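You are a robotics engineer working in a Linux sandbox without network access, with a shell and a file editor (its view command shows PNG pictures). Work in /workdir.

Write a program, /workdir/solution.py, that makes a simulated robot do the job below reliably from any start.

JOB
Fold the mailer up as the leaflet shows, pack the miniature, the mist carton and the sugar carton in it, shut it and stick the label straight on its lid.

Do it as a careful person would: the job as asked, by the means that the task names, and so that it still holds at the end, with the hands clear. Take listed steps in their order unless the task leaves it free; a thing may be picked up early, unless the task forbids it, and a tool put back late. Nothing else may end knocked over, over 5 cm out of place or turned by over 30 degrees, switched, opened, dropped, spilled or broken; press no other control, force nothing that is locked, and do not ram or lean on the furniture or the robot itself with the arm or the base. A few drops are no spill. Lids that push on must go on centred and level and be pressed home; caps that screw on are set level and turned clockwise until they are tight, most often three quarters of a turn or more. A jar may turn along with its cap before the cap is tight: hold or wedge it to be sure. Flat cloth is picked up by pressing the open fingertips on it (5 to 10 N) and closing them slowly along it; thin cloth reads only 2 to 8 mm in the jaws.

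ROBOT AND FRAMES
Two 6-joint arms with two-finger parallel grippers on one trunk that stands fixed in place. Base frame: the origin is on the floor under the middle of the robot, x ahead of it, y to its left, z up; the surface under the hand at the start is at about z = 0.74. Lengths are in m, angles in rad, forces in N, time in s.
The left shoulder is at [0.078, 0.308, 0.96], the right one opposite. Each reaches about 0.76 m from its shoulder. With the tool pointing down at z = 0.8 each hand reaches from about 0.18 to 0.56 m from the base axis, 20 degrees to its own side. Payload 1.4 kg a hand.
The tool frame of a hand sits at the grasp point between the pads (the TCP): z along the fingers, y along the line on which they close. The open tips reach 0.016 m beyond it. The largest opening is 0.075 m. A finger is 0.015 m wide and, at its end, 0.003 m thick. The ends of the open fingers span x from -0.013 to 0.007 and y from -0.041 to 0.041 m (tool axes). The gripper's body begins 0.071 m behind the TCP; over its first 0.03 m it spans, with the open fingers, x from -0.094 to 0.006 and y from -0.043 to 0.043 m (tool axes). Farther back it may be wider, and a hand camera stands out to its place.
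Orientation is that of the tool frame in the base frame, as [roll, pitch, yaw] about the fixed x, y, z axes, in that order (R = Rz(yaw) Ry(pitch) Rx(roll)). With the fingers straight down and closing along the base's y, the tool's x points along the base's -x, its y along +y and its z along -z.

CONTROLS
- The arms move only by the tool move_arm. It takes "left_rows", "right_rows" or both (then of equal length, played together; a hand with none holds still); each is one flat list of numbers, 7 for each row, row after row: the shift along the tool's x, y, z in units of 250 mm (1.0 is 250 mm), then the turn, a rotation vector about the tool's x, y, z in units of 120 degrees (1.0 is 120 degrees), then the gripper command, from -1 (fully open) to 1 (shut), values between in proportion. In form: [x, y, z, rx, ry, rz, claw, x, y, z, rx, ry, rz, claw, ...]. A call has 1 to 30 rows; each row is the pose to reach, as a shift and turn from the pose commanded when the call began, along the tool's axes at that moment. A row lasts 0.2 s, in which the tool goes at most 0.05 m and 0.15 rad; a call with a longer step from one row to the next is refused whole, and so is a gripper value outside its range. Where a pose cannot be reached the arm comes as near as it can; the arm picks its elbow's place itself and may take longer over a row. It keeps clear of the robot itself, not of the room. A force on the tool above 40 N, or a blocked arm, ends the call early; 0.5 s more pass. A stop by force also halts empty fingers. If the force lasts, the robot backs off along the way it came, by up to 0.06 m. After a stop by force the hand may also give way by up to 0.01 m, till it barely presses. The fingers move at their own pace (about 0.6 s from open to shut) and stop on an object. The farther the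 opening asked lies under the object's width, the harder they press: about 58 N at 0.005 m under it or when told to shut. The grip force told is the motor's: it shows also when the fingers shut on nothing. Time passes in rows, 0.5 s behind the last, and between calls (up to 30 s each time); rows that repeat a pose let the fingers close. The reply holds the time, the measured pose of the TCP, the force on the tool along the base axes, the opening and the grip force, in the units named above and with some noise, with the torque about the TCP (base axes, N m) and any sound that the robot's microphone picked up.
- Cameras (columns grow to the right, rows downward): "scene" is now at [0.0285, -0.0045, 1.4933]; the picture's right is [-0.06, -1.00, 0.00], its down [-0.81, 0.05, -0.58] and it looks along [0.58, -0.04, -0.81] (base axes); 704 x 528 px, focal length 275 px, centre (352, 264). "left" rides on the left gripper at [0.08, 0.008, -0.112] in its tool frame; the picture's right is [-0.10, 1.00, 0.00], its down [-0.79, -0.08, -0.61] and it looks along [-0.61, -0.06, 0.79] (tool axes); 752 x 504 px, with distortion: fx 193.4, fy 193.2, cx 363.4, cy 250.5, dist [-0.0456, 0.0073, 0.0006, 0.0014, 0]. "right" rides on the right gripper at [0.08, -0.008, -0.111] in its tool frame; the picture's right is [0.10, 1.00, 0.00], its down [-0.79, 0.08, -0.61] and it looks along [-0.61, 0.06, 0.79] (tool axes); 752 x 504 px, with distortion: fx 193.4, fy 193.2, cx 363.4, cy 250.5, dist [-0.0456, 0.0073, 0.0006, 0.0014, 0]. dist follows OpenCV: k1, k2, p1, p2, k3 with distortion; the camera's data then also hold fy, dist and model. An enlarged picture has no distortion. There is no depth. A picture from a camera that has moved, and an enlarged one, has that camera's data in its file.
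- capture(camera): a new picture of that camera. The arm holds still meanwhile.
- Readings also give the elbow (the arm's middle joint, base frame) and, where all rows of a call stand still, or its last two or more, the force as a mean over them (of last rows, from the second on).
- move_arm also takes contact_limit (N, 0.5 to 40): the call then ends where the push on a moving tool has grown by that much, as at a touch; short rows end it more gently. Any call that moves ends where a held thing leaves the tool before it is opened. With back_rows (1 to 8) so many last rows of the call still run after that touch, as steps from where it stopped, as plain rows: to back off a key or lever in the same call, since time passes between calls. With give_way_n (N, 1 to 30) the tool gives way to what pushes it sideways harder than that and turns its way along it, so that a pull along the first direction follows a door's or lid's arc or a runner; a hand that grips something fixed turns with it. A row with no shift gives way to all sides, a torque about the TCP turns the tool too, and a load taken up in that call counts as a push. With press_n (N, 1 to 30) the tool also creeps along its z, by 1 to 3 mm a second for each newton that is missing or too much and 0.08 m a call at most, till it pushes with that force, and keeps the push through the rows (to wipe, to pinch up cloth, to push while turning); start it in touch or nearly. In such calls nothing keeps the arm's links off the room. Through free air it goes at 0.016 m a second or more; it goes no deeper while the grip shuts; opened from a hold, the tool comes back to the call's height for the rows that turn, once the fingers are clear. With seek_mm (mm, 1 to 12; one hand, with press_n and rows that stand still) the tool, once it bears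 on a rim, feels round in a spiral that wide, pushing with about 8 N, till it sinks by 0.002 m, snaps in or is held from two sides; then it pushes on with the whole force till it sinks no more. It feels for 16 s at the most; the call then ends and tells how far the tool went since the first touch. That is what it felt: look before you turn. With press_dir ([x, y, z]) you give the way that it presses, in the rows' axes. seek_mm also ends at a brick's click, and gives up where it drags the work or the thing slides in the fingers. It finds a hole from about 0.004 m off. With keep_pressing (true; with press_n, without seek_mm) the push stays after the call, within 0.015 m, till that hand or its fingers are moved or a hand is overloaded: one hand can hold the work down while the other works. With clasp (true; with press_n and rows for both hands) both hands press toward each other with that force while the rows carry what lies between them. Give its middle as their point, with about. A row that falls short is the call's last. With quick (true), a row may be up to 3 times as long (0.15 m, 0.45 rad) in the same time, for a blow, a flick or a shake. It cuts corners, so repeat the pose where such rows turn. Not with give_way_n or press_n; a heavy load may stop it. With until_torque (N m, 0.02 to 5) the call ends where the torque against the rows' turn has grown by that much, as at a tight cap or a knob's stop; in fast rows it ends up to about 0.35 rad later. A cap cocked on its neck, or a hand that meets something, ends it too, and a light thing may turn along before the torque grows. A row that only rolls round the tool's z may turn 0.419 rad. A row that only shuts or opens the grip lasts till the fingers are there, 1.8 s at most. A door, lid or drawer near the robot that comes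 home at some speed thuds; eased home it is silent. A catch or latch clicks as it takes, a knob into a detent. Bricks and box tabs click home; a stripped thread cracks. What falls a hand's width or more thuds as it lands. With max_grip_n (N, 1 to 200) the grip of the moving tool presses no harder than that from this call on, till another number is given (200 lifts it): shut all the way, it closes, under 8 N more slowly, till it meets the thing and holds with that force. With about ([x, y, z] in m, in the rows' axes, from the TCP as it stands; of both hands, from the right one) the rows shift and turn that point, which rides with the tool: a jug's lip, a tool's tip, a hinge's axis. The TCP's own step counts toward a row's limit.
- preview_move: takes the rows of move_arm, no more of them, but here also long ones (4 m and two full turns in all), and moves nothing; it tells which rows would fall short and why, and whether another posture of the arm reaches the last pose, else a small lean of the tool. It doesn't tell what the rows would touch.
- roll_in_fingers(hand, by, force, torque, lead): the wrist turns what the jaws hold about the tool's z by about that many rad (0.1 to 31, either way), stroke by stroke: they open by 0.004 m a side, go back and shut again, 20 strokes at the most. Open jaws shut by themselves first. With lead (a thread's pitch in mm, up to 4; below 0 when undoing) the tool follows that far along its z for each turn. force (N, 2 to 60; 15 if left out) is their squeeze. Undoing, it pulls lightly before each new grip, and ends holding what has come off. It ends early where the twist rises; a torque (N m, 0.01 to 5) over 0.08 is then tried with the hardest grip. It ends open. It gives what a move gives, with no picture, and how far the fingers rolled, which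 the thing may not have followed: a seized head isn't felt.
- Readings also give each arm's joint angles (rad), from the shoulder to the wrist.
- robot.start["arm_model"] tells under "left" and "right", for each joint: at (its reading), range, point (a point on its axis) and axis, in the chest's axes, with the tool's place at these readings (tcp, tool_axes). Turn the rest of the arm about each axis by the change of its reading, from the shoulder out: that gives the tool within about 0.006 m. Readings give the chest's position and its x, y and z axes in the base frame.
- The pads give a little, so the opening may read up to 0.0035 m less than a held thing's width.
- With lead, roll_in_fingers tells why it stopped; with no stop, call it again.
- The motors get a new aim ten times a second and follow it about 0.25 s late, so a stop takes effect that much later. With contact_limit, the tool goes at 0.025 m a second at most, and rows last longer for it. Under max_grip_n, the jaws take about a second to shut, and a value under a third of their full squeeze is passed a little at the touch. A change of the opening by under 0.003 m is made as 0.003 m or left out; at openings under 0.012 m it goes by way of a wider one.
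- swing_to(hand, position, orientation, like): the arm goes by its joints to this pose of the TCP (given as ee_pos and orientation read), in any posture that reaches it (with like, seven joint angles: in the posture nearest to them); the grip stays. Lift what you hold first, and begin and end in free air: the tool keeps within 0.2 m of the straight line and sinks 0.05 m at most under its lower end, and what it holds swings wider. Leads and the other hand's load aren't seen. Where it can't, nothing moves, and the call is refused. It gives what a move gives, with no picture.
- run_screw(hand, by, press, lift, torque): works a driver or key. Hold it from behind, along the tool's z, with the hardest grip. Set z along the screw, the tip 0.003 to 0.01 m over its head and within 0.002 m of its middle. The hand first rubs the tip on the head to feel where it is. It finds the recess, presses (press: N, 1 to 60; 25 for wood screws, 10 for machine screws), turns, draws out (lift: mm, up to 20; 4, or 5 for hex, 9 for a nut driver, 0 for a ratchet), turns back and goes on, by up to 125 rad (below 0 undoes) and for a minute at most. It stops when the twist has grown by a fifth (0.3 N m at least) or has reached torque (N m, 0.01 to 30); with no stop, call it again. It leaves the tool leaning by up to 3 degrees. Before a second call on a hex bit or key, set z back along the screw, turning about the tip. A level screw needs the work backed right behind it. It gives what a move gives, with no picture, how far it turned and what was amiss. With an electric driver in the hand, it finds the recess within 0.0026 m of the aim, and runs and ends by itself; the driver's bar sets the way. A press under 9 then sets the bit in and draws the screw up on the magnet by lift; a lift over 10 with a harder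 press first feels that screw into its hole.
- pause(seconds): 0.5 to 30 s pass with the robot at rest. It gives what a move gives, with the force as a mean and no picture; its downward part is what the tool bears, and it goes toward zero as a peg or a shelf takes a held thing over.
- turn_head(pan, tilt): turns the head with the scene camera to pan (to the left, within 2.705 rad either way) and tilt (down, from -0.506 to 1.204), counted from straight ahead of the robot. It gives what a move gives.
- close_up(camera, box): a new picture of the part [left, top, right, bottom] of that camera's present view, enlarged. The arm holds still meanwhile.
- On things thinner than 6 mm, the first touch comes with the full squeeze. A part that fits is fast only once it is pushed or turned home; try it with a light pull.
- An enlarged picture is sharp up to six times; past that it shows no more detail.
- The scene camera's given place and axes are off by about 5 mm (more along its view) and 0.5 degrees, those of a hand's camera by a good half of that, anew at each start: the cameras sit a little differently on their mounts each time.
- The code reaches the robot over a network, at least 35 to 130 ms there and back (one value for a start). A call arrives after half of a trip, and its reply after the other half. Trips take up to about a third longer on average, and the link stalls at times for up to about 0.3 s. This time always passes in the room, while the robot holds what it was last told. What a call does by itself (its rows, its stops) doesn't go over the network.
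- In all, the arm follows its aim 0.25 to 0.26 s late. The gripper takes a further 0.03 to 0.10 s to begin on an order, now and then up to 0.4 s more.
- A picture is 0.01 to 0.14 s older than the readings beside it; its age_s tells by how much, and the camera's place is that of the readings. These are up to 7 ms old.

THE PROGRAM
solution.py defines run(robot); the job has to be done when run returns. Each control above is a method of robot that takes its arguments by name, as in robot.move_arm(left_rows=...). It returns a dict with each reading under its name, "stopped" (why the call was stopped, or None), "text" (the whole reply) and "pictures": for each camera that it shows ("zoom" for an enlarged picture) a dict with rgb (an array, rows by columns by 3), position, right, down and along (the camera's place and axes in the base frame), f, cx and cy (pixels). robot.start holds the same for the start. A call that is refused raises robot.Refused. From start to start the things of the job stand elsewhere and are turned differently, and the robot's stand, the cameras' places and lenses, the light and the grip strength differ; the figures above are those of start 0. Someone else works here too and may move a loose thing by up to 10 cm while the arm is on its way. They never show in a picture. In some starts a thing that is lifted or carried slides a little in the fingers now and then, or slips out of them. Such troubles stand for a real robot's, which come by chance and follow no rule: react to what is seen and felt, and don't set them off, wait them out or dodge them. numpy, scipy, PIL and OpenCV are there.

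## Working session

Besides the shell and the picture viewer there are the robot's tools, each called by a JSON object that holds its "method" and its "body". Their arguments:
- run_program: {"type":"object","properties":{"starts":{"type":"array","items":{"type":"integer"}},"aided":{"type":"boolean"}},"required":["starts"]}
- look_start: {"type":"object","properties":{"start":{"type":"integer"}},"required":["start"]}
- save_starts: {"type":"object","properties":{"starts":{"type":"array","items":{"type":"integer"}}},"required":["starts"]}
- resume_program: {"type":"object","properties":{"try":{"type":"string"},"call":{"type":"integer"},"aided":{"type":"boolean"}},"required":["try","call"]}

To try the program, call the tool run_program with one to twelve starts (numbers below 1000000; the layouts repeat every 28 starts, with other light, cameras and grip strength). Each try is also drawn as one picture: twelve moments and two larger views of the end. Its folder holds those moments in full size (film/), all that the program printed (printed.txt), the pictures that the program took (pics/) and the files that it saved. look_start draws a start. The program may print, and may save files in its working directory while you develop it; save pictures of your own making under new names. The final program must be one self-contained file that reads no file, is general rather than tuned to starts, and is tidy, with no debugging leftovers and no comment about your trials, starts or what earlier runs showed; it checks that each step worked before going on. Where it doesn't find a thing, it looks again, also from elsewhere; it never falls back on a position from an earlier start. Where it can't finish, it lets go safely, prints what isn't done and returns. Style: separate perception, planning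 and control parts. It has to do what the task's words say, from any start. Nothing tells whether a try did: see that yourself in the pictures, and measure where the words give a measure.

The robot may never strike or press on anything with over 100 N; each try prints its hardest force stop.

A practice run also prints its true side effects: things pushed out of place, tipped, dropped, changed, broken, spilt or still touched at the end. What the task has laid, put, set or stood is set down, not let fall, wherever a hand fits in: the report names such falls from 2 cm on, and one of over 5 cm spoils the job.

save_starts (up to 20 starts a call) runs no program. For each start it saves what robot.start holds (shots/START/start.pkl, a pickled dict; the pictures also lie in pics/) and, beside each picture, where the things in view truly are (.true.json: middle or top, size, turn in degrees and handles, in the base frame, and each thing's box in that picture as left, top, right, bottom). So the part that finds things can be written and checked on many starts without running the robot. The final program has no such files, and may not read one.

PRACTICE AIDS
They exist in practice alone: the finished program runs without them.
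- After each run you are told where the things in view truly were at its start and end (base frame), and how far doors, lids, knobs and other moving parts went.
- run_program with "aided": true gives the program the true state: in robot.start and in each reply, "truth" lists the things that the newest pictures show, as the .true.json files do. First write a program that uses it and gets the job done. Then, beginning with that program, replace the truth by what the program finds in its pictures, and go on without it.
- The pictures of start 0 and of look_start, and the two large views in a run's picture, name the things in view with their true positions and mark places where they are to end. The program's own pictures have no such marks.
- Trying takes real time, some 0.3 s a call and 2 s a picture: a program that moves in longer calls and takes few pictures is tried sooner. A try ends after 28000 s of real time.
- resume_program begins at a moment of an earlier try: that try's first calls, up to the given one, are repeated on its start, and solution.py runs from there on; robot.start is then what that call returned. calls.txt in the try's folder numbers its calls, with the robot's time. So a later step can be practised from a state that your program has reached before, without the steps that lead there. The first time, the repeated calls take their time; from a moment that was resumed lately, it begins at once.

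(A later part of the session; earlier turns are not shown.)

View /workdir/runs/111_start459/film.png

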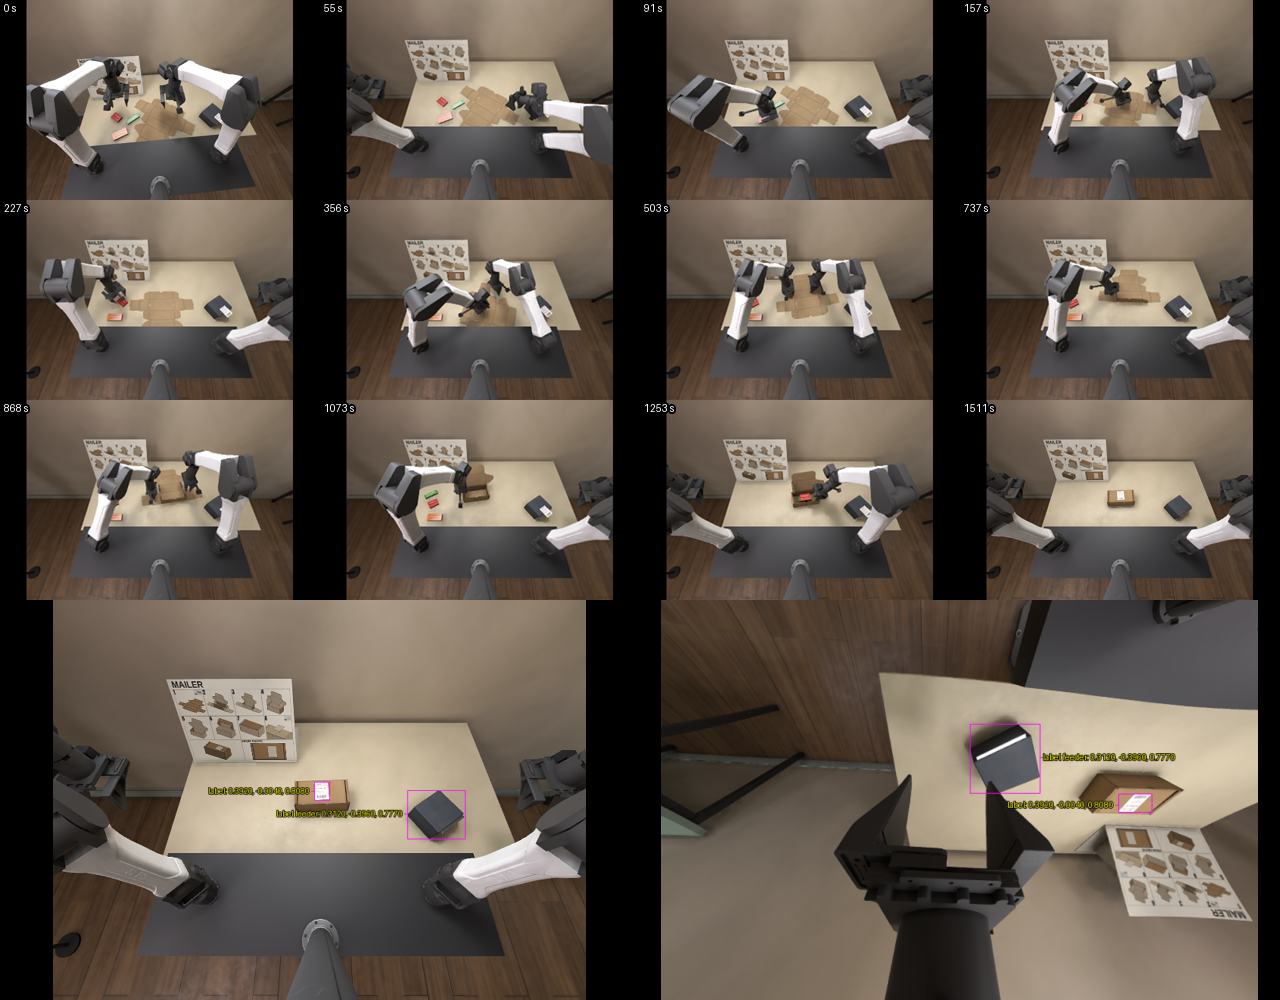

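```bash
cd /workdir && f=runs/111_start459; sed -n 1,36p $f/out.txt | cut -c1-250; grep -n "^ *\(16[0-8]\|22[2-9]\|230\)\b" $f/calls.txt | cut -c1-200; cat dev/cl.py | head -30
```

```text
#35 calibrated left [0.6, 0.5, 0.4, 0.5, 0.3, 0.2, 0.3, 0.7]
#64 calibrated right [1.0, 0.4, 0.5, 0.4, 0.3, 0.3, 0.3, 0.6, 0.4]
== 0 the left back ear state67 t=80
#67 places 378,-60,-80:0.1 415,-80,-90:0.0 415,-80,-90:0.0 415,-80,-90:0.9 415,-80,-90:0.0 415,-80,-90:0.0 440,40,-80:0.1 390,-40,-80:0.0 390,-40,-80:0.0 390,-40,-80:0.0 390,-40,-80:0.0 403,-0,-90:0.3 403,-0,-90:0.0 403,-0,-90:0.0 403,-0,-90:0.8
#71 take miniature lean 0 [1. 1. 0.]
#93 aside miniature [0.26 0.31 0.74] 90
#97 take mist carton lean 0 [ 0. -0.  0.]
#125 aside mist carton [0.44 0.37 0.74] 120
#145 slid 13/17 to [ 0.342 -0.001] 143
 146 park |-24,5,-57
 149 park |-24,5,-57
 152 SEARCH
 154 obs moved -24,5,-58
#166 STOP stopped in row 11 (right hand): the arm was blocked (hand on something outside); the commanded pose is now the
making room: a move was stopped (stopped in row 11 (right hand): the arm was blocked (hand on something outside); the commanded pose is now the measured one)
 177 obs moved 6,2,5
#188 take sugar carton lean 0 [-1. -2.  0.]
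#218 aside sugar carton [0.365 0.34  0.74 ] -60
#228 STOP stopped in row 13 (right hand): the force on the tool passed its limit at 40 N (the readings are from after th
making room: a move was stopped (stopped in row 13 (right hand): the force on the tool passed its limit at 40 N (the readings are from after the stop); the commanded pose is now the measured one)
#264 slid 14/18 to [ 0.346 -0.006] 157
 265 park |-3,-38,-29
 268 park |-3,-38,-29
 272 obs moved -2,-38,-29
#292 slid 19/28 to [ 0.304 -0.01 ] -152
 293 park |-20,-1,-44
 296 park |-20,-1,-44
 299 obs moved -19,-2,-44
#321 slid 23/23 to [ 0.331 -0.038] -105
 322 park |-45,14,-25
 325 park |-45,14,-25
 329 obs moved -45,14,-26
#347 slid 13/13 to [ 0.367 -0.055] -84
 348 park |-10,2,-5
 351 park |-10,2,-5
 354 obs moved -10,3,-5
160:160 193.0 s close_up
161:161 193.2 s preview_move
162:162 195.2 s move_arm
163:163 195.4 s preview_move
164:164 201.9 s move_arm
165:165 202.0 s preview_move
166:166 204.6 s move_arm
167:167 204.6 s preview_move
168:168 205.4 s move_arm
222:222 257.6 s preview_move
223:223 261.5 s move_arm
224:224 261.6 s close_up
225:225 261.8 s preview_move
226:226 263.8 s move_arm
227:227 263.9 s preview_move
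228:228 267.0 s move_arm
229:229 267.0 s preview_move
230:230 267.8 s move_arm
"""cl.py RUN_startN picA picB: the calls between two zoom pictures"""
import sys,glob,os
r=sys.argv[1]; a,b=map(int,sys.argv[2:4])
z=sorted(int(os.path.basename(f).split('_')[0]) for f in glob.glob(f'/workdir/runs/{r}/pics/*_zoom.png'))
C=[l.split() for l in open(f'/workdir/runs/{r}/calls.txt')]; cu=[int(c[0]) for c in C if c[3]=='close_up']; m=dict(zip(z,cu)); inv=dict(zip(cu,z))
t=None
for c in C[m[a]-1:m[b]]:
    if c[3]!='preview_move':
        print(f"{c[0]}:"+(f"PIC{inv[int(c[0])]}" if c[3]=='close_up' else c[3][0]+f"{float(c[1])-t:.1f}"),end=' ')
    t=float(c[1])
print()
```

```bash
cd /workdir && cat src/40_fold.py | sed -n 1,120p
```

```text
# ----------------------------------------------------------------------------------------------
# Control: the motions of folding
# ----------------------------------------------------------------------------------------------

RAISED = 22.   # from this angle on, a finger surely gets under a panel
ATTEMPTS = 4


def lift_edge(hand, panel, ear):
    """Bend a flat ear up a little by the friction of a fingertip on its edge, so that a finger gets under it; gives its angle."""
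    start, ear = panel.at(0, -0.4, press=0, clear=7), ear + hand.side
    for squeeze in (7., 8.5, 8.5):
        if hand.job.box.angles[ear] >= RAISED:
            break
        hand.reach(start.shifted(0.025 * UP))
        hand.feel(start)
        edge = [panel.at(0, -0.4, force, 0) for force in (0, 1, squeeze)]
        hand.go(start, *(aim.pushing(aim.push - 2 * UP) for aim in edge), speed=0.02)
        hand.job.note('edge', hand)
        hand.follow([panel.at(angle, -0.4, squeeze) for angle in steps(0, 36, 9)], 5, speed=0.02)
        hand.job.note('lifted', hand)
        slipped = np.linalg.norm(hand.lag[:2]) > 0.015
        hand.go(panel.at(36, -0.4, press=0), panel.at(36, 0, press=0, clear=25), speed=0.04)
        if not slipped:
            break
        hand.job.observe([ear])
    return hand.job.box.angles[ear]


def swing_over(hand, panel, first, last, most):
    """Get a finger behind a panel that stands at an angle, swing it over its crease and let it spring back."""
    depth = panel.depth(first)
    hand.reach(panel.at(first, depth, press=0, clear=15, up=12))
    hand.go(panel.at(first, depth, press=0, clear=15), speed=0.06)
    hand.settle()
    hand.go(panel.at(first, depth, press=0), panel.at(first, depth, 3), speed=0.04)
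    hand.job.note('behind', hand)
    hand.follow([panel.at(angle, np.interp(angle, (first, first + 40), (depth, 14)), np.interp(angle, (20, 60), (3, 0)))
                 for angle in steps(first, last, 12)], most)
    hand.job.note('over', hand)
    hand.wait(6)
    hand.go(*(panel.at(angle, 14, press=0) for angle in steps(last, 70, 12)), speed=0.08)
    hand.go(hand.aim.shifted((10 * panel.way + 45 * UP) / 1000))
    hand.park()


def fold_back_ear(hand, holder):
    holder.press(fingertip((35, 76), (20, 0)), 22)
    angle = lift_edge(hand, BACK_EAR_EDGE, 'back ear')
    swing_over(hand, BACK_EAR, max(angle - 12, 12), 165, 6)
    holder.lift_off()


def tilt_front_wall(hand):
    """Raise the wall a little by its ear."""
    width = np.interp(lift_edge(hand, FRONT_EAR_EDGE, 'front ear'), (25, 45), (30, 50))
    hand.job.note('ear set', hand)
    hand.reach(under_front_ear(150, 30, width))
    hand.feel(under_front_ear(150, 1.1, width))
    hand.go(under_front_ear(142, 3.3, width), under_front_ear(120, 4, width), speed=0.04)
    hand.job.note('under', hand)
    if np.linalg.norm(hand.lag) > 0.009:
        raise Trouble('the finger does not get under the ear')
    clamp = pose(on('front earR', (108, -80, 1.5), **{'front earR': 35}), (55, 0))
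    hand.go(clamp.opened(12), clamp, clamp, speed=0.05)
    hand.go(*(clamp.carried(turning('front', 0, a)) for a in steps(0, 33, 6)), speed=0.05)
    hand.job.note('33', hand)
    hand.wait(3)
    loose = clamp.carried(turning('front', 0, 15)).opened(30)
    hand.go(clamp.carried(turning('front', 0, 15)), loose, loose.shifted(mm(45, 0, 35)), speed=0.08)
    hand.job.note('wall set', hand)


def fold_front_wall(hand, holder):
    holder.press(fingertip((45, 20), (22, 0)), 22)
    angle = hand.job.box.angles['front']
    if angle < RAISED:
        tilt_front_wall(hand)
    holder.go(holder.aim.pushing(-18 * UP))
    swing_over(hand, FRONT_WALL, max(angle - 12, 12), 155, 10)
    holder.lift_off()


def fold_front_ear(hand, holder):
    holder.press(fingertip((140, 0), (5, 0)), 15)
    hand.reach(on_front_ear(0, 44, 55, 85))
    hand.go(on_front_ear(0, 44, 0, 85))
    hand.go(on_front_ear(0, 10, 0, 87), on_front_ear(20), speed=0.06)
    hand.go(*(on_front_ear(a) for a in steps(20, 162, 10)), speed=0.1)
    hand.job.note('162', hand)
    hand.wait(8)
    hand.go(*(on_front_ear(a) for a in steps(162, 90, 15)), on_front_ear(90, 25), on_front_ear(90, 25, 55))
    hand.park()
    holder.lift_off()


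def hold_front_wall(hand):
    hand.hover(on_front_wall(90, 44, y=-50))
    hand.go(on_front_wall(width=44, y=-50))
    hand.go(on_front_wall(width=10), on_front_wall(), on_front_wall(), on_front_wall(down=12), speed=0.05)


def raise_back_wall(hand, angle):
    """Turn the wall up by its ear, in strokes between which it springs back; the hand ends holding it and pressing the mailer down."""
    wall, lean = (0, 6) if angle < 12 else (min(angle + 4, 80), 0)
    hand.reach(on_back_ear(wall, lean, 30, 40))
    hand.go(on_back_ear(wall, lean, 30))
    while True:
        turn = 91 - wall if wall > 40 else min(60 - lean, 87.4 - wall)
        hand.go(on_back_ear(wall, lean, 12), on_back_ear(wall, lean), on_back_ear(wall, lean), speed=0.05)
        hand.go(*(on_back_ear(wall + a, lean + a) for a in steps(0, turn, 6)), speed=0.08)
        hand.job.note('turned', hand)
        if wall > 40:
            break
        hand.wait(4)
        rest = 0.6 * (wall + turn - 11)
        back = [on_back_ear(wall + a, lean + a) for a in steps(turn, rest - wall, 8)]
        hand.go(*back, back[-1].opened(14), on_back_ear(rest, 0, 14))
```

```bash
cd /workdir && cat src/22_plan.py
```

```text
# ----------------------------------------------------------------------------------------------
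# Planning: routes for the hands, places for the mailer and the cartons
# ----------------------------------------------------------------------------------------------

# The balls round a hand that the robot keeps off itself: middle and radius (mm), and whether they move with a finger.
HAND_BALLS = np.array([(1, 0, 6, 28, 1), (-5, 8, -34, 33, 1), (2, 20, -61, 26, 1), (-83, 13, -63, 34, 1),
                       (-88, 49, -78, 16, 0), (-9, 26, -66, 33, 0), (91, 0, -123, 31, 0), (-46, 0, -185, 44, 0)])
HEADROOM = 0.015          # between a hand at a carton and the mailer
HANDY = vec(0.36, 0.3, TABLE)   # where the left hand takes a carton most easily
WEIGHT, DRAG = 10., 4.6   # the push of a hand that drags the mailer: down and along, N
STRAY = 0.1               # how far a dragged mailer may get off its path, as a share of the way
PLACES = flat(*np.array(list(product(np.arange(0.34, 0.49, 0.0125), np.arange(-0.18, 0.25, 0.02), range(-130, -55, 10)))).T)


def parked(model):
    return Aim(model.tool(inverse(model.hand, Frame([0.24, 0.52 * SIDE[model.hand], 1.0], DOWN))[0]), OPEN)


def body_room(model, tool, width):
    """How far a hand, as the motors read it, is from where the robot stops it before its platform and the arms' feet."""
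    middles = HAND_BALLS[:, :3] / 1000 + np.outer(HAND_BALLS[:, 4], width / 2 * BACK)
    x, y, z = np.moveaxis(tool(np.vstack([middles, middles * (1, -1, 1)])), -1, 0)
    platform = np.hypot(np.maximum(x - 0.145, 0), np.maximum(np.abs(z - 0.826) - 0.025, 0))
    foot = np.hypot(x - 0.078, np.abs(y) - 0.308) - 0.042
    return (np.minimum(platform, foot) - np.tile(HAND_BALLS[:, 3], 2) / 1000).min(-1) - model.shyness


def ease(model, aim, frames, table):
    """How much room an arm has for an aim given in these frames: 1 is plenty, 0 is none. At a pinch, a push may be weaker."""
    def off_body(told, margin=0.):
        return (body_room(model, model.foot(model.x).inverse() @ frames @ told, aim.width) - margin) / 0.022

    tool = frames @ aim.frame
    q, room = model.solve(tool)
    rooms = [room / 0.15]
    if table:
        rooms.append((table.clearance(tool(hand_hull(round(aim.width * 500)))).min(-1) - 0.006) / 0.025)
        rooms.append(table.clearance(model.wrist_motor(q, tool)[..., None, :] + 0.034 * BALL).min(-1) / 0.02)
    if aim.push.any():
        usual = flat(0.41, 0., -90.) if frames.p.ndim > 1 else frames
        q = inverse(model.hand, usual @ aim.frame)[0]
        give = levers(model.hand, q) @ usual.R @ aim.push / STIFFNESS
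        told, weaker = (usual.inverse() @ forward(model.hand, q + share * give) for share in (1, 0.55))
        rooms.append(model.solve(frames @ told)[1] / 0.1)
        rooms.append(np.maximum(off_body(told, 0.0003 * np.linalg.norm(aim.push)), 0.2 * np.minimum(off_body(weaker), 1)))
    else:
        rooms.append(off_body(aim.frame))
    return np.minimum(np.min(rooms, 0), 1.)


def thinned(aims):
    """Those of the aims that differ enough from each other."""
    kept, marks = [], np.zeros((0, 12))
    for aim in aims:
        mark = np.r_[aim.frame(0.1 * np.eye(3)).ravel(), 0.003 * aim.push]
        if np.all(np.abs(marks - mark).max(1) > 0.009):
            kept, marks = kept + [aim], np.vstack([marks, mark])
    return kept


class Demands:
    """The room that a step takes: the hands' aims and the mailer's shape in the mailer's frame, and whether it fetches a carton."""

    def __init__(self, aims, shape, fetches, models, table):
        self.aims, self.shape, self.models, self.table = {hand: thinned(aims[hand]) for hand in HANDS}, shape, models, table
        self.corners, self.fetches = shape.corners, fetches
        low = [aim.frame(np.vstack(hand_pieces(round(aim.width * 500)))) for hand in HANDS for aim in self.aims[hand]]
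        points = np.vstack([shape.points, *low])
        self.footprint = np.unique(np.round(points[points[:, 2] < 0.034] * (100, 100, 0)), axis=0) / 100
        self.costs = self.cost(PLACES)

    def cost(self, frames):
        clear = np.interp(self.table.clearance(frames(self.corners)).min(1), (-0.02, -0.008, 0.004, 0.02), (-0.5, 0, 0.2, 1))
        least = np.minimum(clear, self.table.inside(frames(self.shape.outline('floor'))).min(1) / 0.025)
        for hand in HANDS:
            for aim in self.aims[hand]:
                left = least > -0.5
                if left.any():
                    least[left] = np.minimum(least[left], ease(self.models[hand], aim, frames[left], self.table))
        askew = ((frames.p[:, 0] - 0.41) / 0.15) ** 2 + ((frames.p[:, 0] - 0.41) / 0.09) ** 6 + (wrap(frames.yaw + 90) / 70) ** 2
        return 6 * (1 - np.maximum(least, -0.5)) ** 3 + 20 * (least < 0) + askew + 6 * self.fetches * np.maximum(frames.p[:, 1], 0)


def way_between(one, other):
    """How far two places of the mailer are apart, their turn included."""
    return np.linalg.norm(one.p - other.p, axis=-1) + np.abs(wrap(one.yaw - other.yaw)) / 400


def plan_places(here, demands, reluctance):
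    """A place for the mailer for each of the coming steps: with room to work, and few moves between them."""
    spots = Frame(np.vstack([PLACES.p, [here.p]]), np.concatenate([PLACES.R, [here.R]]))
    ahead = [np.zeros(len(spots.p))]
    for step in demands[::-1]:
        ahead.insert(0, np.r_[step.costs, step.cost(spots[-1:])] + np.minimum(ahead[0], ahead[0].min() + 1.2))
    places = [here]
    for costs in ahead[:-1]:
        way = way_between(spots, places[-1])
        places.append(spots[np.argmin(costs + (way > 1e-6) * (reluctance if len(places) == 1 else 1.) + 2 * way)])
    return places[1:]


def slide_path(box, target, table):
    """Frames that take the mailer to a place, clear of what stands on the table and never far over its edge."""
    shape = Mailer(Frame(), box.angles)
    points = np.vstack([shape.corners, shape.points[::4]])
    middle, turn = shape.points.mean(0) * (1, 1, 0), wrap(target.yaw - box.frame.yaw)
    first, last = box.frame(middle), target(middle)
    share = np.linspace(0, 1, 4 + int(abs(turn) / 6 + np.linalg.norm(last - first) / 0.02))
    way = np.linalg.norm(last - first) + abs(turn) / 230
    wanted, best = min(STRAY * way, 0.045), (-np.inf, None)
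    for bow in (mm(x, y, 0) for x, y in product(range(-100, 101, 25), range(-125, 126, 25)) if np.hypot(x, y) <= 600 * way):
        for angle in [turn] + [turn - 360 * np.sign(turn)] * int(abs(turn) > 120):
            x, y, _ = (first + share[:, None] * (last - first) + np.minimum(4 * np.minimum(share, 1 - share), 1)[:, None] * bow).T
            path = flat(x, y, box.frame.yaw + share * angle) @ Frame(-middle)
            clear = table.clearance(path(points)).min(1)
            room = np.minimum(clear, np.minimum(x - table.front, x - 0.25) - 0.04)
            score = np.mean(0.4 * np.minimum(clear, wanted) + np.minimum(room, 0.015) + 3 * np.minimum(room, 0))
            best = max(best, (score - 0.02 * np.linalg.norm(bow) - abs(angle) * 1e-5, path), key=lambda pair: pair[0])
    return best[1]


def sure_part(box, path, table):
    """As much of a path as the mailer may be dragged unseen without straying into something."""
    points = path(Mailer(Frame(), box.angles).points)
    way = np.cumsum(np.r_[0, np.linalg.norm(np.diff(points, axis=0), axis=-1).max(1)])
    return path[:np.argmin(np.r_[(way < 0.1) | (table.clearance(points).min(1) > STRAY * way), False])]


def stroke_length(model, aim, path, table):
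    """For how many frames of a path a hand can keep an aim; the fraction added tells the room that it has to spare."""
    room = np.min([ease(model, aim, path, table), ease(model, aim.shifted(0.025 * UP), path, table),
                   body_room(model, model.foot(model.x).inverse() @ path @ aim.frame, aim.width) / 0.04,
                   table.inside(path(aim.tips[None]))[:, 0] / 0.04], 0)
    count = np.argmin(np.r_[room > np.clip(room[0] - 0.1, 0.25, 0.55), False])
    return count + 0.45 * room[:max(count, 1)].min()


def slide_grip(obstacles, touches, path):
    """An aim for each hand, in the mailer's frame, with which they can drag it farthest, and how far that is; or None."""
    options, models = {hand: [] for hand in HANDS}, {hand: obstacles[hand].model for hand in HANDS}
    for hand in HANDS:
        for aim in (touch.of(hand) for touch in touches):
            length = stroke_length(models[hand], aim, path, obstacles[hand].table)
            if length >= 2 and obstacles[hand].clearance(aim.carried(path[0]).shifted(0.02 * UP)) > 0.011:
                options[hand].append((length, aim))

    def merit(pair):
        (a, left), (b, right) = pair
        return min(int(a), int(b)) + 6 * (min(a % 1, 0.3) + min(b % 1, 0.3)) + 4 * min(np.linalg.norm(left.tips - right.tips), 0.3)

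    def body(hand, aim):
        postures = [models[hand].solve(aim.shifted(up * UP).frame)[0] for up in (0, 0.03)]
        return np.vstack([part for q in postures for part in models[hand].parts(q, aim.width)])

    for (a, left), (b, right) in sorted(product(*options.values()), key=merit, reverse=True):
        grip, count = {'left': left, 'right': right}, min(int(a), int(b))
        if np.linalg.norm(left.tips - right.tips) > 0.13:
            bodies = ([body(hand, aim.carried(path[k])) for hand, aim in grip.items()] for k in (count - 1, 0, count // 2))
            if all(cKDTree(one).query(two, distance_upper_bound=0.1)[0].min() > 0.06 for one, two in bodies):
                return grip, count
    return None


class Obstacles:
    """What one arm, with what it carries, has to keep clear of."""

    def __init__(self, model, table, points, other_arm, cargo=np.zeros((0, 3))):
        self.model, self.table, self.cargo = model, table, cargo
        self.things, self.other_arm = cKDTree(points), cKDTree(other_arm)

    def clearance(self, aim):
        q, room = self.model.solve(aim.frame)
        body = np.vstack([*self.model.parts(q, aim.width)[1:], aim.frame(self.cargo)])
        return min(self.things.query(body, distance_upper_bound=0.03)[0].min() - 0.002, self.table.clearance(body).min(),
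                   self.other_arm.query(body, distance_upper_bound=0.06)[0].min() - 0.02, body[:, 2].min() - TABLE,
                   body_room(self.model, forward(self.model.hand, q), aim.width) + 0.005, 20 * room)

    def headroom(self, aim):
        """How far all but the fingertips stay from the things on the straight way down to an aim."""
        body = np.vstack(self.model.parts(self.model.solve(aim.frame)[0], aim.width)[1:])
        body = body[body[:, 2] > TABLE + 0.045]
        return min(self.things.query(body + up * UP, distance_upper_bound=0.03)[0].min() for up in np.arange(0, 0.16, 0.02))

    def raised(self, aim, way, height):
        """The straight way out of an aim till the fingertips are that high, as far as the arm reaches."""
        line = [aim]
        for distance in steps(0, max(0., TABLE + height - aim.tips[2]) / max(way[2], 0.5), 0.025):
            if self.model.solve(aim.shifted(distance * way).frame)[1] < 0.04:
                break
            line.append(aim.shifted(distance * way))
        return line

    def swing(self, first, last):
        """The way between two aims on which the joints turn evenly."""
        a, b = (self.model.solve(aim.frame)[0] for aim in (first, last))
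        return [Aim(self.model.tool(a + s * (b - a)), first.width + s * (last.width - first.width))
                for s in steps(0, 1, 0.085 / max(np.abs(b - a).max(), 0.085))]

    def route(self, start, target):
        """Aims that lead from one to another without a touch."""
        ends = [(aim.tips, self.clearance(aim)) for aim in (start, target)]

        def spare(aim):
            return self.clearance(aim) - min(0.022, *(room + 0.25 * np.linalg.norm(aim.tips - tips) - 0.004 for tips, room in ends))

        best = (-0.014, None)
        detours = [[]] + [[Aim(Frame([x, y * SIDE[self.model.hand], z], DOWN), start.width)]
                          for x, y, z in ((0.3, 0.3, 0.93), (0.27, 0.2, 0.97), (0.24, 0.5, 0.97))]
        for detour, height, upright in product(detours, (0, 0.05, 0.09, 0.13, 0.18, 0.24), (True, False)):
            out, into = (self.raised(aim, UP if upright else -aim.frame.R[:, 2], height) for aim in (start, target))
            stops = [out[-1], *detour, into[-1]]
            path = out[1:] + sum(map(self.swing, stops, stops[1:]), []) + into[-2::-1]
            worst = 0.
            for aim in path:
                worst = min(worst, spare(aim))
                if worst <= best[0]:
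                    break
            if worst == 0:
                return path
            best = max(best, (worst, path), key=lambda pair: pair[0])
        if best[1] is None:
            if globals().get('WHY'): WHY(self, start, target)  # DEV
            raise Trouble(f'the {self.model.hand} hand finds no free way')
        return best[1]


def jaw_room(size):
    return min(75., 1000 * size[1] + 24)


def choose_grasp(obstacles, carton, leans=(0, 10, 20, 30, 38)):
    """The carton's frame, turned the way the hand takes it, and the hand's lean; or None."""
    best = (0., None)
    for lean, flip in product(leans, (0, 180)):
        frame = carton.frame @ Frame(R=rz(flip))
        aims = [round_carton(carton.size, lean, jaw_room(carton.size), up) for up in (0, 45)]
        room = min(ease(obstacles.model, aim, frame, obstacles.table) for aim in aims)
        if room > 0.42 and obstacles.headroom(aims[0].carried(frame)) > HEADROOM:
            room = min(room, 0.6, obstacles.clearance(aims[0].carried(frame).shifted(0.006 * UP)) / 0.004 - 1)
            best = max(best, (room - lean / 300, (frame, lean)), key=lambda pair: pair[0])
    return best[1]


def helpful_shifts(obstacles, carton):
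    """Shifts of a carton, the best first: it touches nothing, and it can be taken afterwards or at least lies nearer."""
    table, here = obstacles.table, carton.frame.p
    gap = min(0.006, obstacles.things.query(carton.points)[0].min() - 0.001)
    room = min(0., table.clearance(carton.points).min() - 0.001)
    rated = []
    for length, heading in product((0.04, 0.07, 0.1, 0.15), range(0, 360, 20)):
        shift = length * vec(cos(heading), sin(heading), 0)
        swept = np.vstack([carton.points + s * shift for s in steps(0, 1.1, 0.2)])
        if table.clearance(swept).min() > room and table.inside(here + shift) > 0.03:
            taken = all(choose_grasp(obstacles, Block(Frame(s * shift) @ carton.frame, carton.size)) for s in (1, 0.7))
            merit = 1 - length if taken else np.linalg.norm(HANDY - here) - np.linalg.norm(HANDY - here - shift)
            if merit > 0.025:
                rated.append((merit + (obstacles.things.query(swept, distance_upper_bound=0.01)[0].min() > gap), shift))
    return [shift for _, shift in sorted(rated, key=lambda pair: -pair[0])]


def choose_drag(obstacles, carton):
    """A hand, its touch on a carton that cannot be taken where it lies, and the shift to give it; or None."""
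    def room(hand, touch, shift):
        way = flat(*np.outer((0, 0.3, 0.6, 1), shift[:2]).T, np.zeros(4), 0.)
        near = obstacles[hand]
        least = min(ease(near.model, touch.shifted(up * UP), way, near.table).min() for up in (0, 0.025))
        if least < 0.3 or near.clearance(touch) < 0.01:
            return 0.
        return min(least, *(0.3 * near.headroom(touch.shifted(p)) / HEADROOM for p in np.unique(way.p, axis=0)))

    top = 1000 * carton.frame(carton.size * UP)
    ways = [pose(top, (lean * cos(side), lean * sin(side)), camera) for lean, side, camera in product((15, 35, 55), *[range(0, 360, 45)] * 2)]
    rated = [(room(hand, touch, np.zeros(3)), hand, touch) for touch in ways for hand in HANDS]
    rated = sorted((entry for entry in rated if entry[0] > 0.3), key=lambda entry: -min(entry[0], 0.9))[:40]
    for shift in helpful_shifts(obstacles['left'], carton) if rated else ():
        behind = 0.2 * carton.size[1] * unit(shift)   # a touch ahead of the middle would tip it over
        for _, hand, touch in rated:
            if room(hand, touch.shifted(-behind), shift) > 0.3:
                return hand, touch.shifted(-behind), shift
    return None


def within_reach(obstacles, carton):
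    return bool(choose_grasp(obstacles['left'], carton) or choose_drag(obstacles, carton))


def place_apart(demands, carton):
    """The place at which the mailer leaves the hands most room at a carton."""
    apart = np.linalg.norm(PLACES(demands.shape.points[::8])[..., :2] - carton.frame.p[:2], axis=-1).min(1)
    clear = demands.table.clearance(PLACES(demands.corners)).min(1) > 0.01
    return PLACES[np.argmax(clear + np.minimum(apart, 0.2) - 0.001 * demands.costs)]


def free_spot(obstacles, carton, lean, busy, upright):
    """Where a carton held with that lean can be set down off the busy part of the table, if need be for an upright hand; or None."""
    table, model = obstacles.table, obstacles.model
    spots = flat(*np.array(list(product(np.arange(0.2, 0.66, 0.015), np.arange(0.1, 0.66, 0.015), range(0, 360, 30)))).T)
    outline = lattice(carton.size * (-0.5, -0.5, 0), carton.size * (0.5, 0.5, 0), 0.025)
    spots = spots[np.minimum(table.inside(spots(outline)) - 0.008, table.clearance(spots(outline)) - 0.03).min(1) > 0]
    for aim in (round_carton(carton.size, angle, jaw_room(carton.size), up) for angle in {lean, 0 if upright else lean} for up in (0, 45)):
        spots = spots[ease(model, aim, spots, table) > 0.6]
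    apart = cKDTree(busy[:, :2]).query(spots(outline)[..., :2], distance_upper_bound=0.045)[0].min(1)
    way = np.linalg.norm(spots.p - carton.frame.p, axis=1) + np.abs(wrap(spots.yaw - carton.frame.yaw)) / 2000
    for k in np.argsort(0.04 * way - np.minimum(apart, 0.04))[:600]:
        aim = round_carton(carton.size, lean, jaw_room(carton.size)).carried(spots[k])
        if apart[k] > 0.02 and obstacles.clearance(aim.shifted(0.006 * UP)) > 0.008 and obstacles.headroom(aim) > HEADROOM + 0.012:
            return spots[k]
    return None
```

```bash
cd /workdir && cat src/60_job.py
```

```text
# ----------------------------------------------------------------------------------------------
# The job
# ----------------------------------------------------------------------------------------------

class Step:
    """A part of the job: its motions, the crease angles (least, usual, most) that it has to leave, and the creases it locks square."""

    def __init__(self, name, motions, folds, locks=()):
        self.name, self.motions, self.folds, self.locks = name, motions, folds, dict.fromkeys(locks, 90)
        self.usual = {**self.locks, **{panel: usual for panel, (_, usual, _) in folds.items()}}

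    def do(self, job):
        self.motions(*job.hands)
        job.box = job.box.folded(**self.usual)

    def done(self, job):
        job.observe(self.folds)
        done = job.recognised and all(least <= job.box.angles[panel] <= most for panel, (least, _, most) in self.folds.items())
        if done:
            job.box = job.box.folded(**self.locks)
        return done


class Packing(Step):
    def __init__(self, carton):
        super().__init__('packing the ' + carton, lambda left, right: [lay_in(left, CARTONS[carton], lean, 3) for lean in (0, 38)], {})
        self.carton = carton

    def do(self, job):
        cargo = take_carton(job, self.carton)
        lay_in(job.hands[0], cargo.size, cargo.lean, 3 + sum(1000 * CARTONS[other][2] for other in job.packed))
        job.laid = self.carton

    def done(self, job):
        """Glare can hide a carton's colour, so one that was laid in also counts if it is nowhere on the table."""
        if lies_in(job.observe(), job.box, self.carton) or (job.laid == self.carton and not job.seek(self.carton)):
            job.packed.append(self.carton)
            job.cartons.pop(self.carton, None)
        job.laid = None
        job.stand_back()
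        return self.carton in job.packed


class Shutting(Step):
    def done(self, job):
        """A lid that has been tucked in but stands ajar is pressed again."""
        expected, hand = job.box, job.hands[1]
        view = job.observe(**self.usual)
        if expected.shut and front_shows(view, job.box) and not lid_is_down(view, job.box):
            hand.reach(on_lid(40, 3, 72, 0))
            press_lid(hand)
            hand.park()
            view = job.observe()
        if lid_is_down(view, job.box):
            return True
        job.box = expected
        job.observe(['lid'], lid=15, flap=65, wingL=100, wingR=100)
        return False


class Labelling(Step):
    def do(self, job):
        """A label that was laid but is not on the lid has stuck to a finger, and is laid again."""
        if not job.held and job.laid != 'label':
            take_label(job)
        job.held['right'] = Block(Frame(vec(0, 0, TIP)), mm(66, 4, LABEL_OUT))
        self.motions(*job.hands)
        job.laid = 'label'

    def done(self, job):
        offset = label_offset(job.observe(), job.box.frame @ Frame(mm(0, 0, 69)))
        job.note(f'label {offset and (offset.p.round(4), offset.yaw)}')
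        return offset is not None and abs(offset.yaw) < 10


def by_right(motions):
    return lambda left, right: motions(right, left)


EAR, SQUARE = (72, 92, 112), (75, 90, 105)
STEPS = [
    Step('the left back ear', fold_back_ear, {'back earL': EAR}),
    Step('the front wall', fold_front_wall, {'front': (70, 86, 105), 'front earL': (-30, 18, 140)}),
    Step('the left front ear', fold_front_ear, {'front earL': EAR}),
    Step('the right back ear', by_right(fold_back_ear), {'back earR': EAR}),
    Step('the right front ear', by_right(fold_front_ear), {'front earR': EAR}),
    Step('the back and left walls', fold_first_side, {'outerL': SQUARE, 'lid': (-60, -25, 20)},
         ['front', 'back', 'front earL', 'back earL', 'topL', 'innerL']),
    Step('the right wall', by_right(fold_second_side), {'outerR': SQUARE}, ['front earR', 'back earR', 'topR', 'innerR']),
    *map(Packing, CARTONS),
    Step('the left wing', fold_wing, {'wingL': (85, 100, 125)}),
    Step('the right wing', by_right(fold_wing), {'wingR': (85, 100, 125)}),
    Step('the tuck flap', by_right(fold_flap), {'flap': (38, 55, 110)}),
    Shutting('shutting the lid', by_right(shut_lid), {}, ['lid', 'flap', 'wingL', 'wingR']),
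    Labelling('the label', by_right(lay_label), {})]

HEAD_POSES = [(0., 1.1), (-0.25, 1.05), (0.2, 0.95)]   # pan and tilt
# From where a hand's camera looks at the blank: place (ahead, outward, up), lean to the side, lean ahead, roll.
STATIONS = [((0, 80, 160), 0, 0, 0), ((30, 60, 130), 10, 0, -70), ((40, 130, 120), 40, 10, -20), ((-40, 140, 110), 45, 30, 50),
            ((-40, 30, 130), 5, 30, 0), ((-20, -20, 130), 20, 10, 70), ((20, -30, 130), 0, 5, 100), ((-20, 110, 120), -15, -10, 40),
            ((-50, 90, 110), 0, 0, -80)]
# From where it searches the table: ahead, outward (m), lean ahead.
LOOKOUTS = [(0.33, 0.4, 10), (0.42, 0.25, 25), (0.32, 0.17, 0), (0.42, 0.05, 25)]


class Job:
    """What is known of the things on the table, and the way through the steps."""

    def __init__(self, robot):
        self.rig = Rig(robot)
        self.hands = [Hand(self, hand) for hand in HANDS]
        self.box = self.table = self.label = self.tint = self.laid = None
        self.recognised = False
        self.tilt = self.skew = 0.
        self.cartons, self.held, self.packed = {}, {}, []
        self.undone = [step.name for step in STEPS]

    @property
    def models(self):
        return {hand: arm.model for hand, arm in self.rig.arms.items()}

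    def obstacles(self, hand, without=None, carrying=True, mailer=None):
        points = (mailer or [self.box.points]) + [carton.points for name, carton in self.cartons.items() if name != without]
        other = np.vstack(self.rig.arms[HANDS[hand == 'left']].parts)
        cargo = self.held[hand].points if carrying and hand in self.held else np.zeros((0, 3))
        return Obstacles(self.models[hand], self.table, np.vstack(points), other, cargo)

    def look(self, point, size):
        view = self.rig.look(point, size)
        view.balance(self.tint)
        return view

    def evidence(self, size):
        arms = [part for arm in self.rig.arms.values() for part in arm.parts]
        return Evidence(self.look(self.box.frame(mm(0, 50, 40)), size), self.table, arms)

    def observe(self, doubts=(), **expected):
        """Look where the mailer is and how it is folded, farther round if it is not as expected; gives the picture."""
        self.box = self.box.folded(**expected)
        for again in (True, True, False):
            evidence = self.evidence(0.46)
            seen = see_mailer(evidence, self.box, doubts)
            mismatch = evidence.mismatch(seen)
            if again and mismatch > 0.1:
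                self.box = search_mailer(self.evidence(0.8), self.box)
            elif again and np.linalg.norm(seen.frame.p - self.box.frame.p) > 0.025:
                self.box = Mailer(seen.frame, self.box.angles)
            else:
                self.box, self.recognised = seen, mismatch < 0.15
                return evidence.view

    def back_angle(self):
        """How far the back wall is up, told by the lid on it, which is either straight or bent back."""
        evidence, known = self.evidence(0.46), {'front': 90, 'flap': 0, 'lid': -25 if self.box.angles['lid'] < -12 else 0}
        seen = max((fit_mailer(evidence, self.box.folded(back=angle, **known), ['back'], 16) for angle in (0, 40, 90)), key=evidence.score)
        self.note(f"back {seen.angles['back']:.0f}")
        if abs(seen.angles['back'] - self.box.angles['back']) > 8:
            self.box = seen
        return seen.angles['back']

    def lies_flat(self, panel):
        """Whether the picture clearly shows a panel lying that should stand upright."""
        evidence = self.evidence(0.46)
        return evidence.score(self.box.folded(**{panel: 0})) > evidence.score(self.box.folded(**{panel: 85})) + 1000

    def label_offset(self, expected):
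        """How the held label lies in the frame, counted from the mailer's, where it should be."""
        offset = label_offset(self.look(self.box.frame(expected.p), 0.25), self.box.frame @ expected)
        self.note(f'held label {offset and (offset.p.round(4), offset.yaw)}')
        if offset is None and find_label(self.look(self.label.p, 0.22)):
            self.held.clear()
            raise Trouble('the label has stayed on its feeder')
        return offset

    def overlook(self, pan, tilt):
        """Turn the head that way and find the blank, the label and the table; gives whether they are in sight."""
        rig = self.rig
        rig.turn_head(pan, tilt)
        blank, score = search_blank(rig.look())
        if score < 0.3:
            return False
        view = rig.look(blank(mm(0, 60, 0)), 0.46)
        blank = fit_blank(view, blank)[0]
        rig.eye_error = fit_camera(view, view.frame, blank, (3, 2), spread=(.005, .01))[0] @ view.frame.inverse()
        self.box = Mailer(blank)
        view = rig.look(vec(0.45, 0, TABLE), 1.05)
        self.tint = table_tint(view)
        view.balance(self.tint)
        if not self.seek_label():
            return False
        self.table = find_table(view, blank, feeder_under(self.label))
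        return True

    def survey(self):
        """Find the things of the job, and fit the arms to what their cameras see."""
        self.rig.move(0.2, **{hand: [parked(model)] for hand, model in self.models.items()})
        if not any(self.overlook(pan, tilt) for pan, tilt in HEAD_POSES):
            raise Trouble('the blank or the label is not in sight')
        self.observe()
        for hand in self.hands:
            self.calibrate(hand.within(Frame()))
        for name in CARTONS:
            self.locate(name)
            self.stand_back()
        self.tilt, self.skew = max(product((40, 33, 26), (22, 11, 0)), key=lambda way: min(
            0.5, *(ease(self.models['right'], aim, self.label, None) for aim in label_stroke(*way))))

    def calibrate(self, hand):
        arm, s, blank = hand.arm, SIDE[hand.name], self.box.frame
        middle = vec(np.clip(blank.p[0], 0.35, 0.40), s * np.clip(s * blank.p[1], -0.04, 0.10), TABLE)
        sights = []
        for place, side, ahead, roll in STATIONS:
            aim = Aim(Frame(middle + mm(*place) * [1, s, 1], rx(-s * side) @ ry(-ahead) @ rz(-s * roll) @ DOWN), OPEN)
            if self.obstacles(hand.name).clearance(aim) < 0.02:
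                continue
            hand.reach(aim)
            view, mount = self.rig.hand_view(hand.name)
            edges = sight_blank(view, blank, len(sights) < 2)
            if edges:
                sights.append((arm.true_q, mount, edges))
                arm.refit(sights)
        hand.park()
        self.note(f'calibrated {hand.name} {[round(float(np.median(np.abs(e.misfit(arm.model.camera(q, m))))), 1) for q, m, e in sights]}')
        if len(sights) < 4:
            raise Trouble(f'the {hand.name} camera does not see the blank')

    def look_from(self, hand):
        view = self.rig.hand_view(hand)[0]
        view.balance(table_tint(view))
        return view

    def search(self, spots, hand):
        """Pictures of these spots (middle, size) from the head; then, against glare, of the table from a hand."""
        for middle, size in spots:
            yield self.look(middle, size)
        for x, y, ahead in LOOKOUTS if self.table else ():
            aim = Aim(Frame([x, y * SIDE[hand], TABLE + 0.17], ry(-ahead) @ DOWN), OPEN)
            if self.obstacles(hand).clearance(aim) > 0.02:
                Hand(self, hand, Frame()).reach(aim)
                yield self.look_from(hand)

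    def seek(self, name):
        """A carton on the table, where it was last seen or else anywhere; or None."""
        def allowed(point):
            in_box = self.box.stands_open and Block(self.box.frame, mm(186, 110, 68)).distance(point) < 0
            return self.table.inside(point) > 0 and self.table.clearance(point) > 0 and not in_box

        last = [(self.cartons[name].frame.p, 0.26)] if name in self.cartons else []
        for view in self.search(last + [(vec(0.45, y, TABLE), 0.55) for y in (0.28, 0.4, 0., -0.3)], 'left'):
            carton = find_carton(view, name, allowed)
            if carton and view.shows(view.project(carton.corners)).all():
                return carton
        return None

    def locate(self, name):
        carton = self.seek(name)
        if carton is None:
            raise Trouble(f'the {name} is not in sight')
        self.cartons[name] = carton
        return carton

    def seek_label(self):
        """Find the label on its feeder; gives whether it is there."""
        for view in self.search([(vec(0.45, 0, TABLE), 1.05), (vec(0.4, -0.35, TABLE), 0.55), (vec(0.4, 0.35, TABLE), 0.55)], 'right'):
            label = find_label(view)
            if label:
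                self.label = find_label(self.look(label.p, 0.22)) or label
                return True
        return False

    def locate_from_hand(self, name, hand):
        return find_carton(self.look_from(hand), name, lambda point: np.linalg.norm(point - self.cartons[name].frame.p) < 0.15)

    def stand_back(self):
        """Park the hands; the left one waits for the right if that bars its way."""
        with suppress(Trouble):
            self.hands[0].park()
        for hand in self.hands[::-1]:
            hand.park()

    def let_go(self, doubts=()):
        """Put back a carton that is in the jaws, and take both hands off the mailer, whose creases in doubt may be at any angle."""
        self.rig.brace, cargo = None, self.held.get('left')
        if cargo and self.hands[0].holds(1000 * cargo.size[1]):
            put_down(self, cargo.source.frame)
        self.held.pop('left', None)
        with suppress(Trouble):
            self.rig.move(0.06, **{name: [arm.aim.eased] for name, arm in self.rig.arms.items()})
        for hand in self.hands:
            if hand.name not in self.held:
                with suppress(Trouble):
                    hand.within(Frame()).withdraw()
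        self.observe(doubts)
        self.stand_back()

    def clear_cartons(self, places, demands):
        """Put aside the cartons that are in the way or could not be taken beside the open mailer; gives one that no hand gets at."""
        path = slide_path(self.box, places[0], self.table)
        now = np.vstack([*path(Mailer(Frame(), self.box.angles).points[::2]), places[0](demands[0].footprint)])
        later = np.vstack([now, *(place(step.footprint) for place, step in zip(places, demands))])
        open_mailer = [place(step.shape.points) for place, step in zip(places, demands) if step.fetches]
        barred = None
        for name in sorted(self.cartons, key=lambda name: np.linalg.norm(self.cartons[name].frame.p - shoulder('left'))):
            carton = self.cartons[name]
            if carton.distance(now).min() < 0.015 or not choose_grasp(self.obstacles('left', name, mailer=open_mailer), carton):
                if within_reach({hand: self.obstacles(hand, name) for hand in HANDS}, carton):
                    put_aside(self, name, (later, now), open_mailer)
                else:
                    barred = carton
        return barred

    def make_room(self, demands, reluctance):
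        """Bring the mailer to a place that suits the next step, with no carton in the way. A half shut one offers no hold."""
        if self.box.stands_open and self.box.angles['lid'] > 5 and self.box.angles['flap'] > 30:
            return
        for moves in range(12):
            places = plan_places(self.box.frame, demands, reluctance + 0.5 * moves)
            self.note('places ' + ' '.join(f'{p.p[0]*1000:.0f},{p.p[1]*1000:.0f},{p.yaw:.0f}:{d.cost(Frame([p.p],[p.R]))[0]:.1f}' for p, d in zip(places, demands)) if len(demands) == len(STEPS) and moves == 0 else None)
            stays = way_between(places[0], self.box.frame) < max(0.001, 0.004 * (moves - 5))
            try:
                barred = self.clear_cartons(places, demands)
                if stays and not barred:
                    return
                self.note(barred and f'barred {barred.frame.p}')
                (move_by_wall if self.box.stands_open else slide)(self, place_apart(demands[0], barred) if barred else places[0])
                self.stand_back()
            except Trouble as trouble:
                print(f'making room: {trouble}')
                self.let_go()
            self.observe()
            if not self.recognised:
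                break
        raise Trouble('the mailer cannot be brought to its place')

    def work(self):
        shapes = [Mailer(Frame())]
        for step in STEPS:
            shapes.append(shapes[-1].folded(**step.usual))
        demands = [Rehearsal(self, step, shape).demands for step, shape in zip(STEPS, shapes)]
        for k, step in enumerate(STEPS):
            if k < self.first: continue  # DEV
            for attempt in range(ATTEMPTS):
                self.begin(k)  # DEV
                try:
                    self.make_room(demands[k:], 0.3 if attempt else 1.)
                    step.do(self)
                    self.stand_back()
                except Trouble as trouble:
                    print(f'{step.name}: {trouble}')
                    self.let_go(step.folds)
                if step.done(self):
                    self.undone.remove(step.name)
                    break
                if not self.recognised:
                    raise Trouble(f'the mailer is out of shape at the step "{step.name}"')
            else:
                raise Trouble(f'the step "{step.name}" does not succeed')


def run(robot):
    job = Job(robot)
    try:
        job.survey()
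        job.work()
    except (Trouble, robot.Refused) as trouble:
        if job.table:
            with suppress(Trouble, robot.Refused):
                job.let_go()
        print(f'The job is not finished: {trouble}. Not done: {", ".join(job.undone)}.')
```

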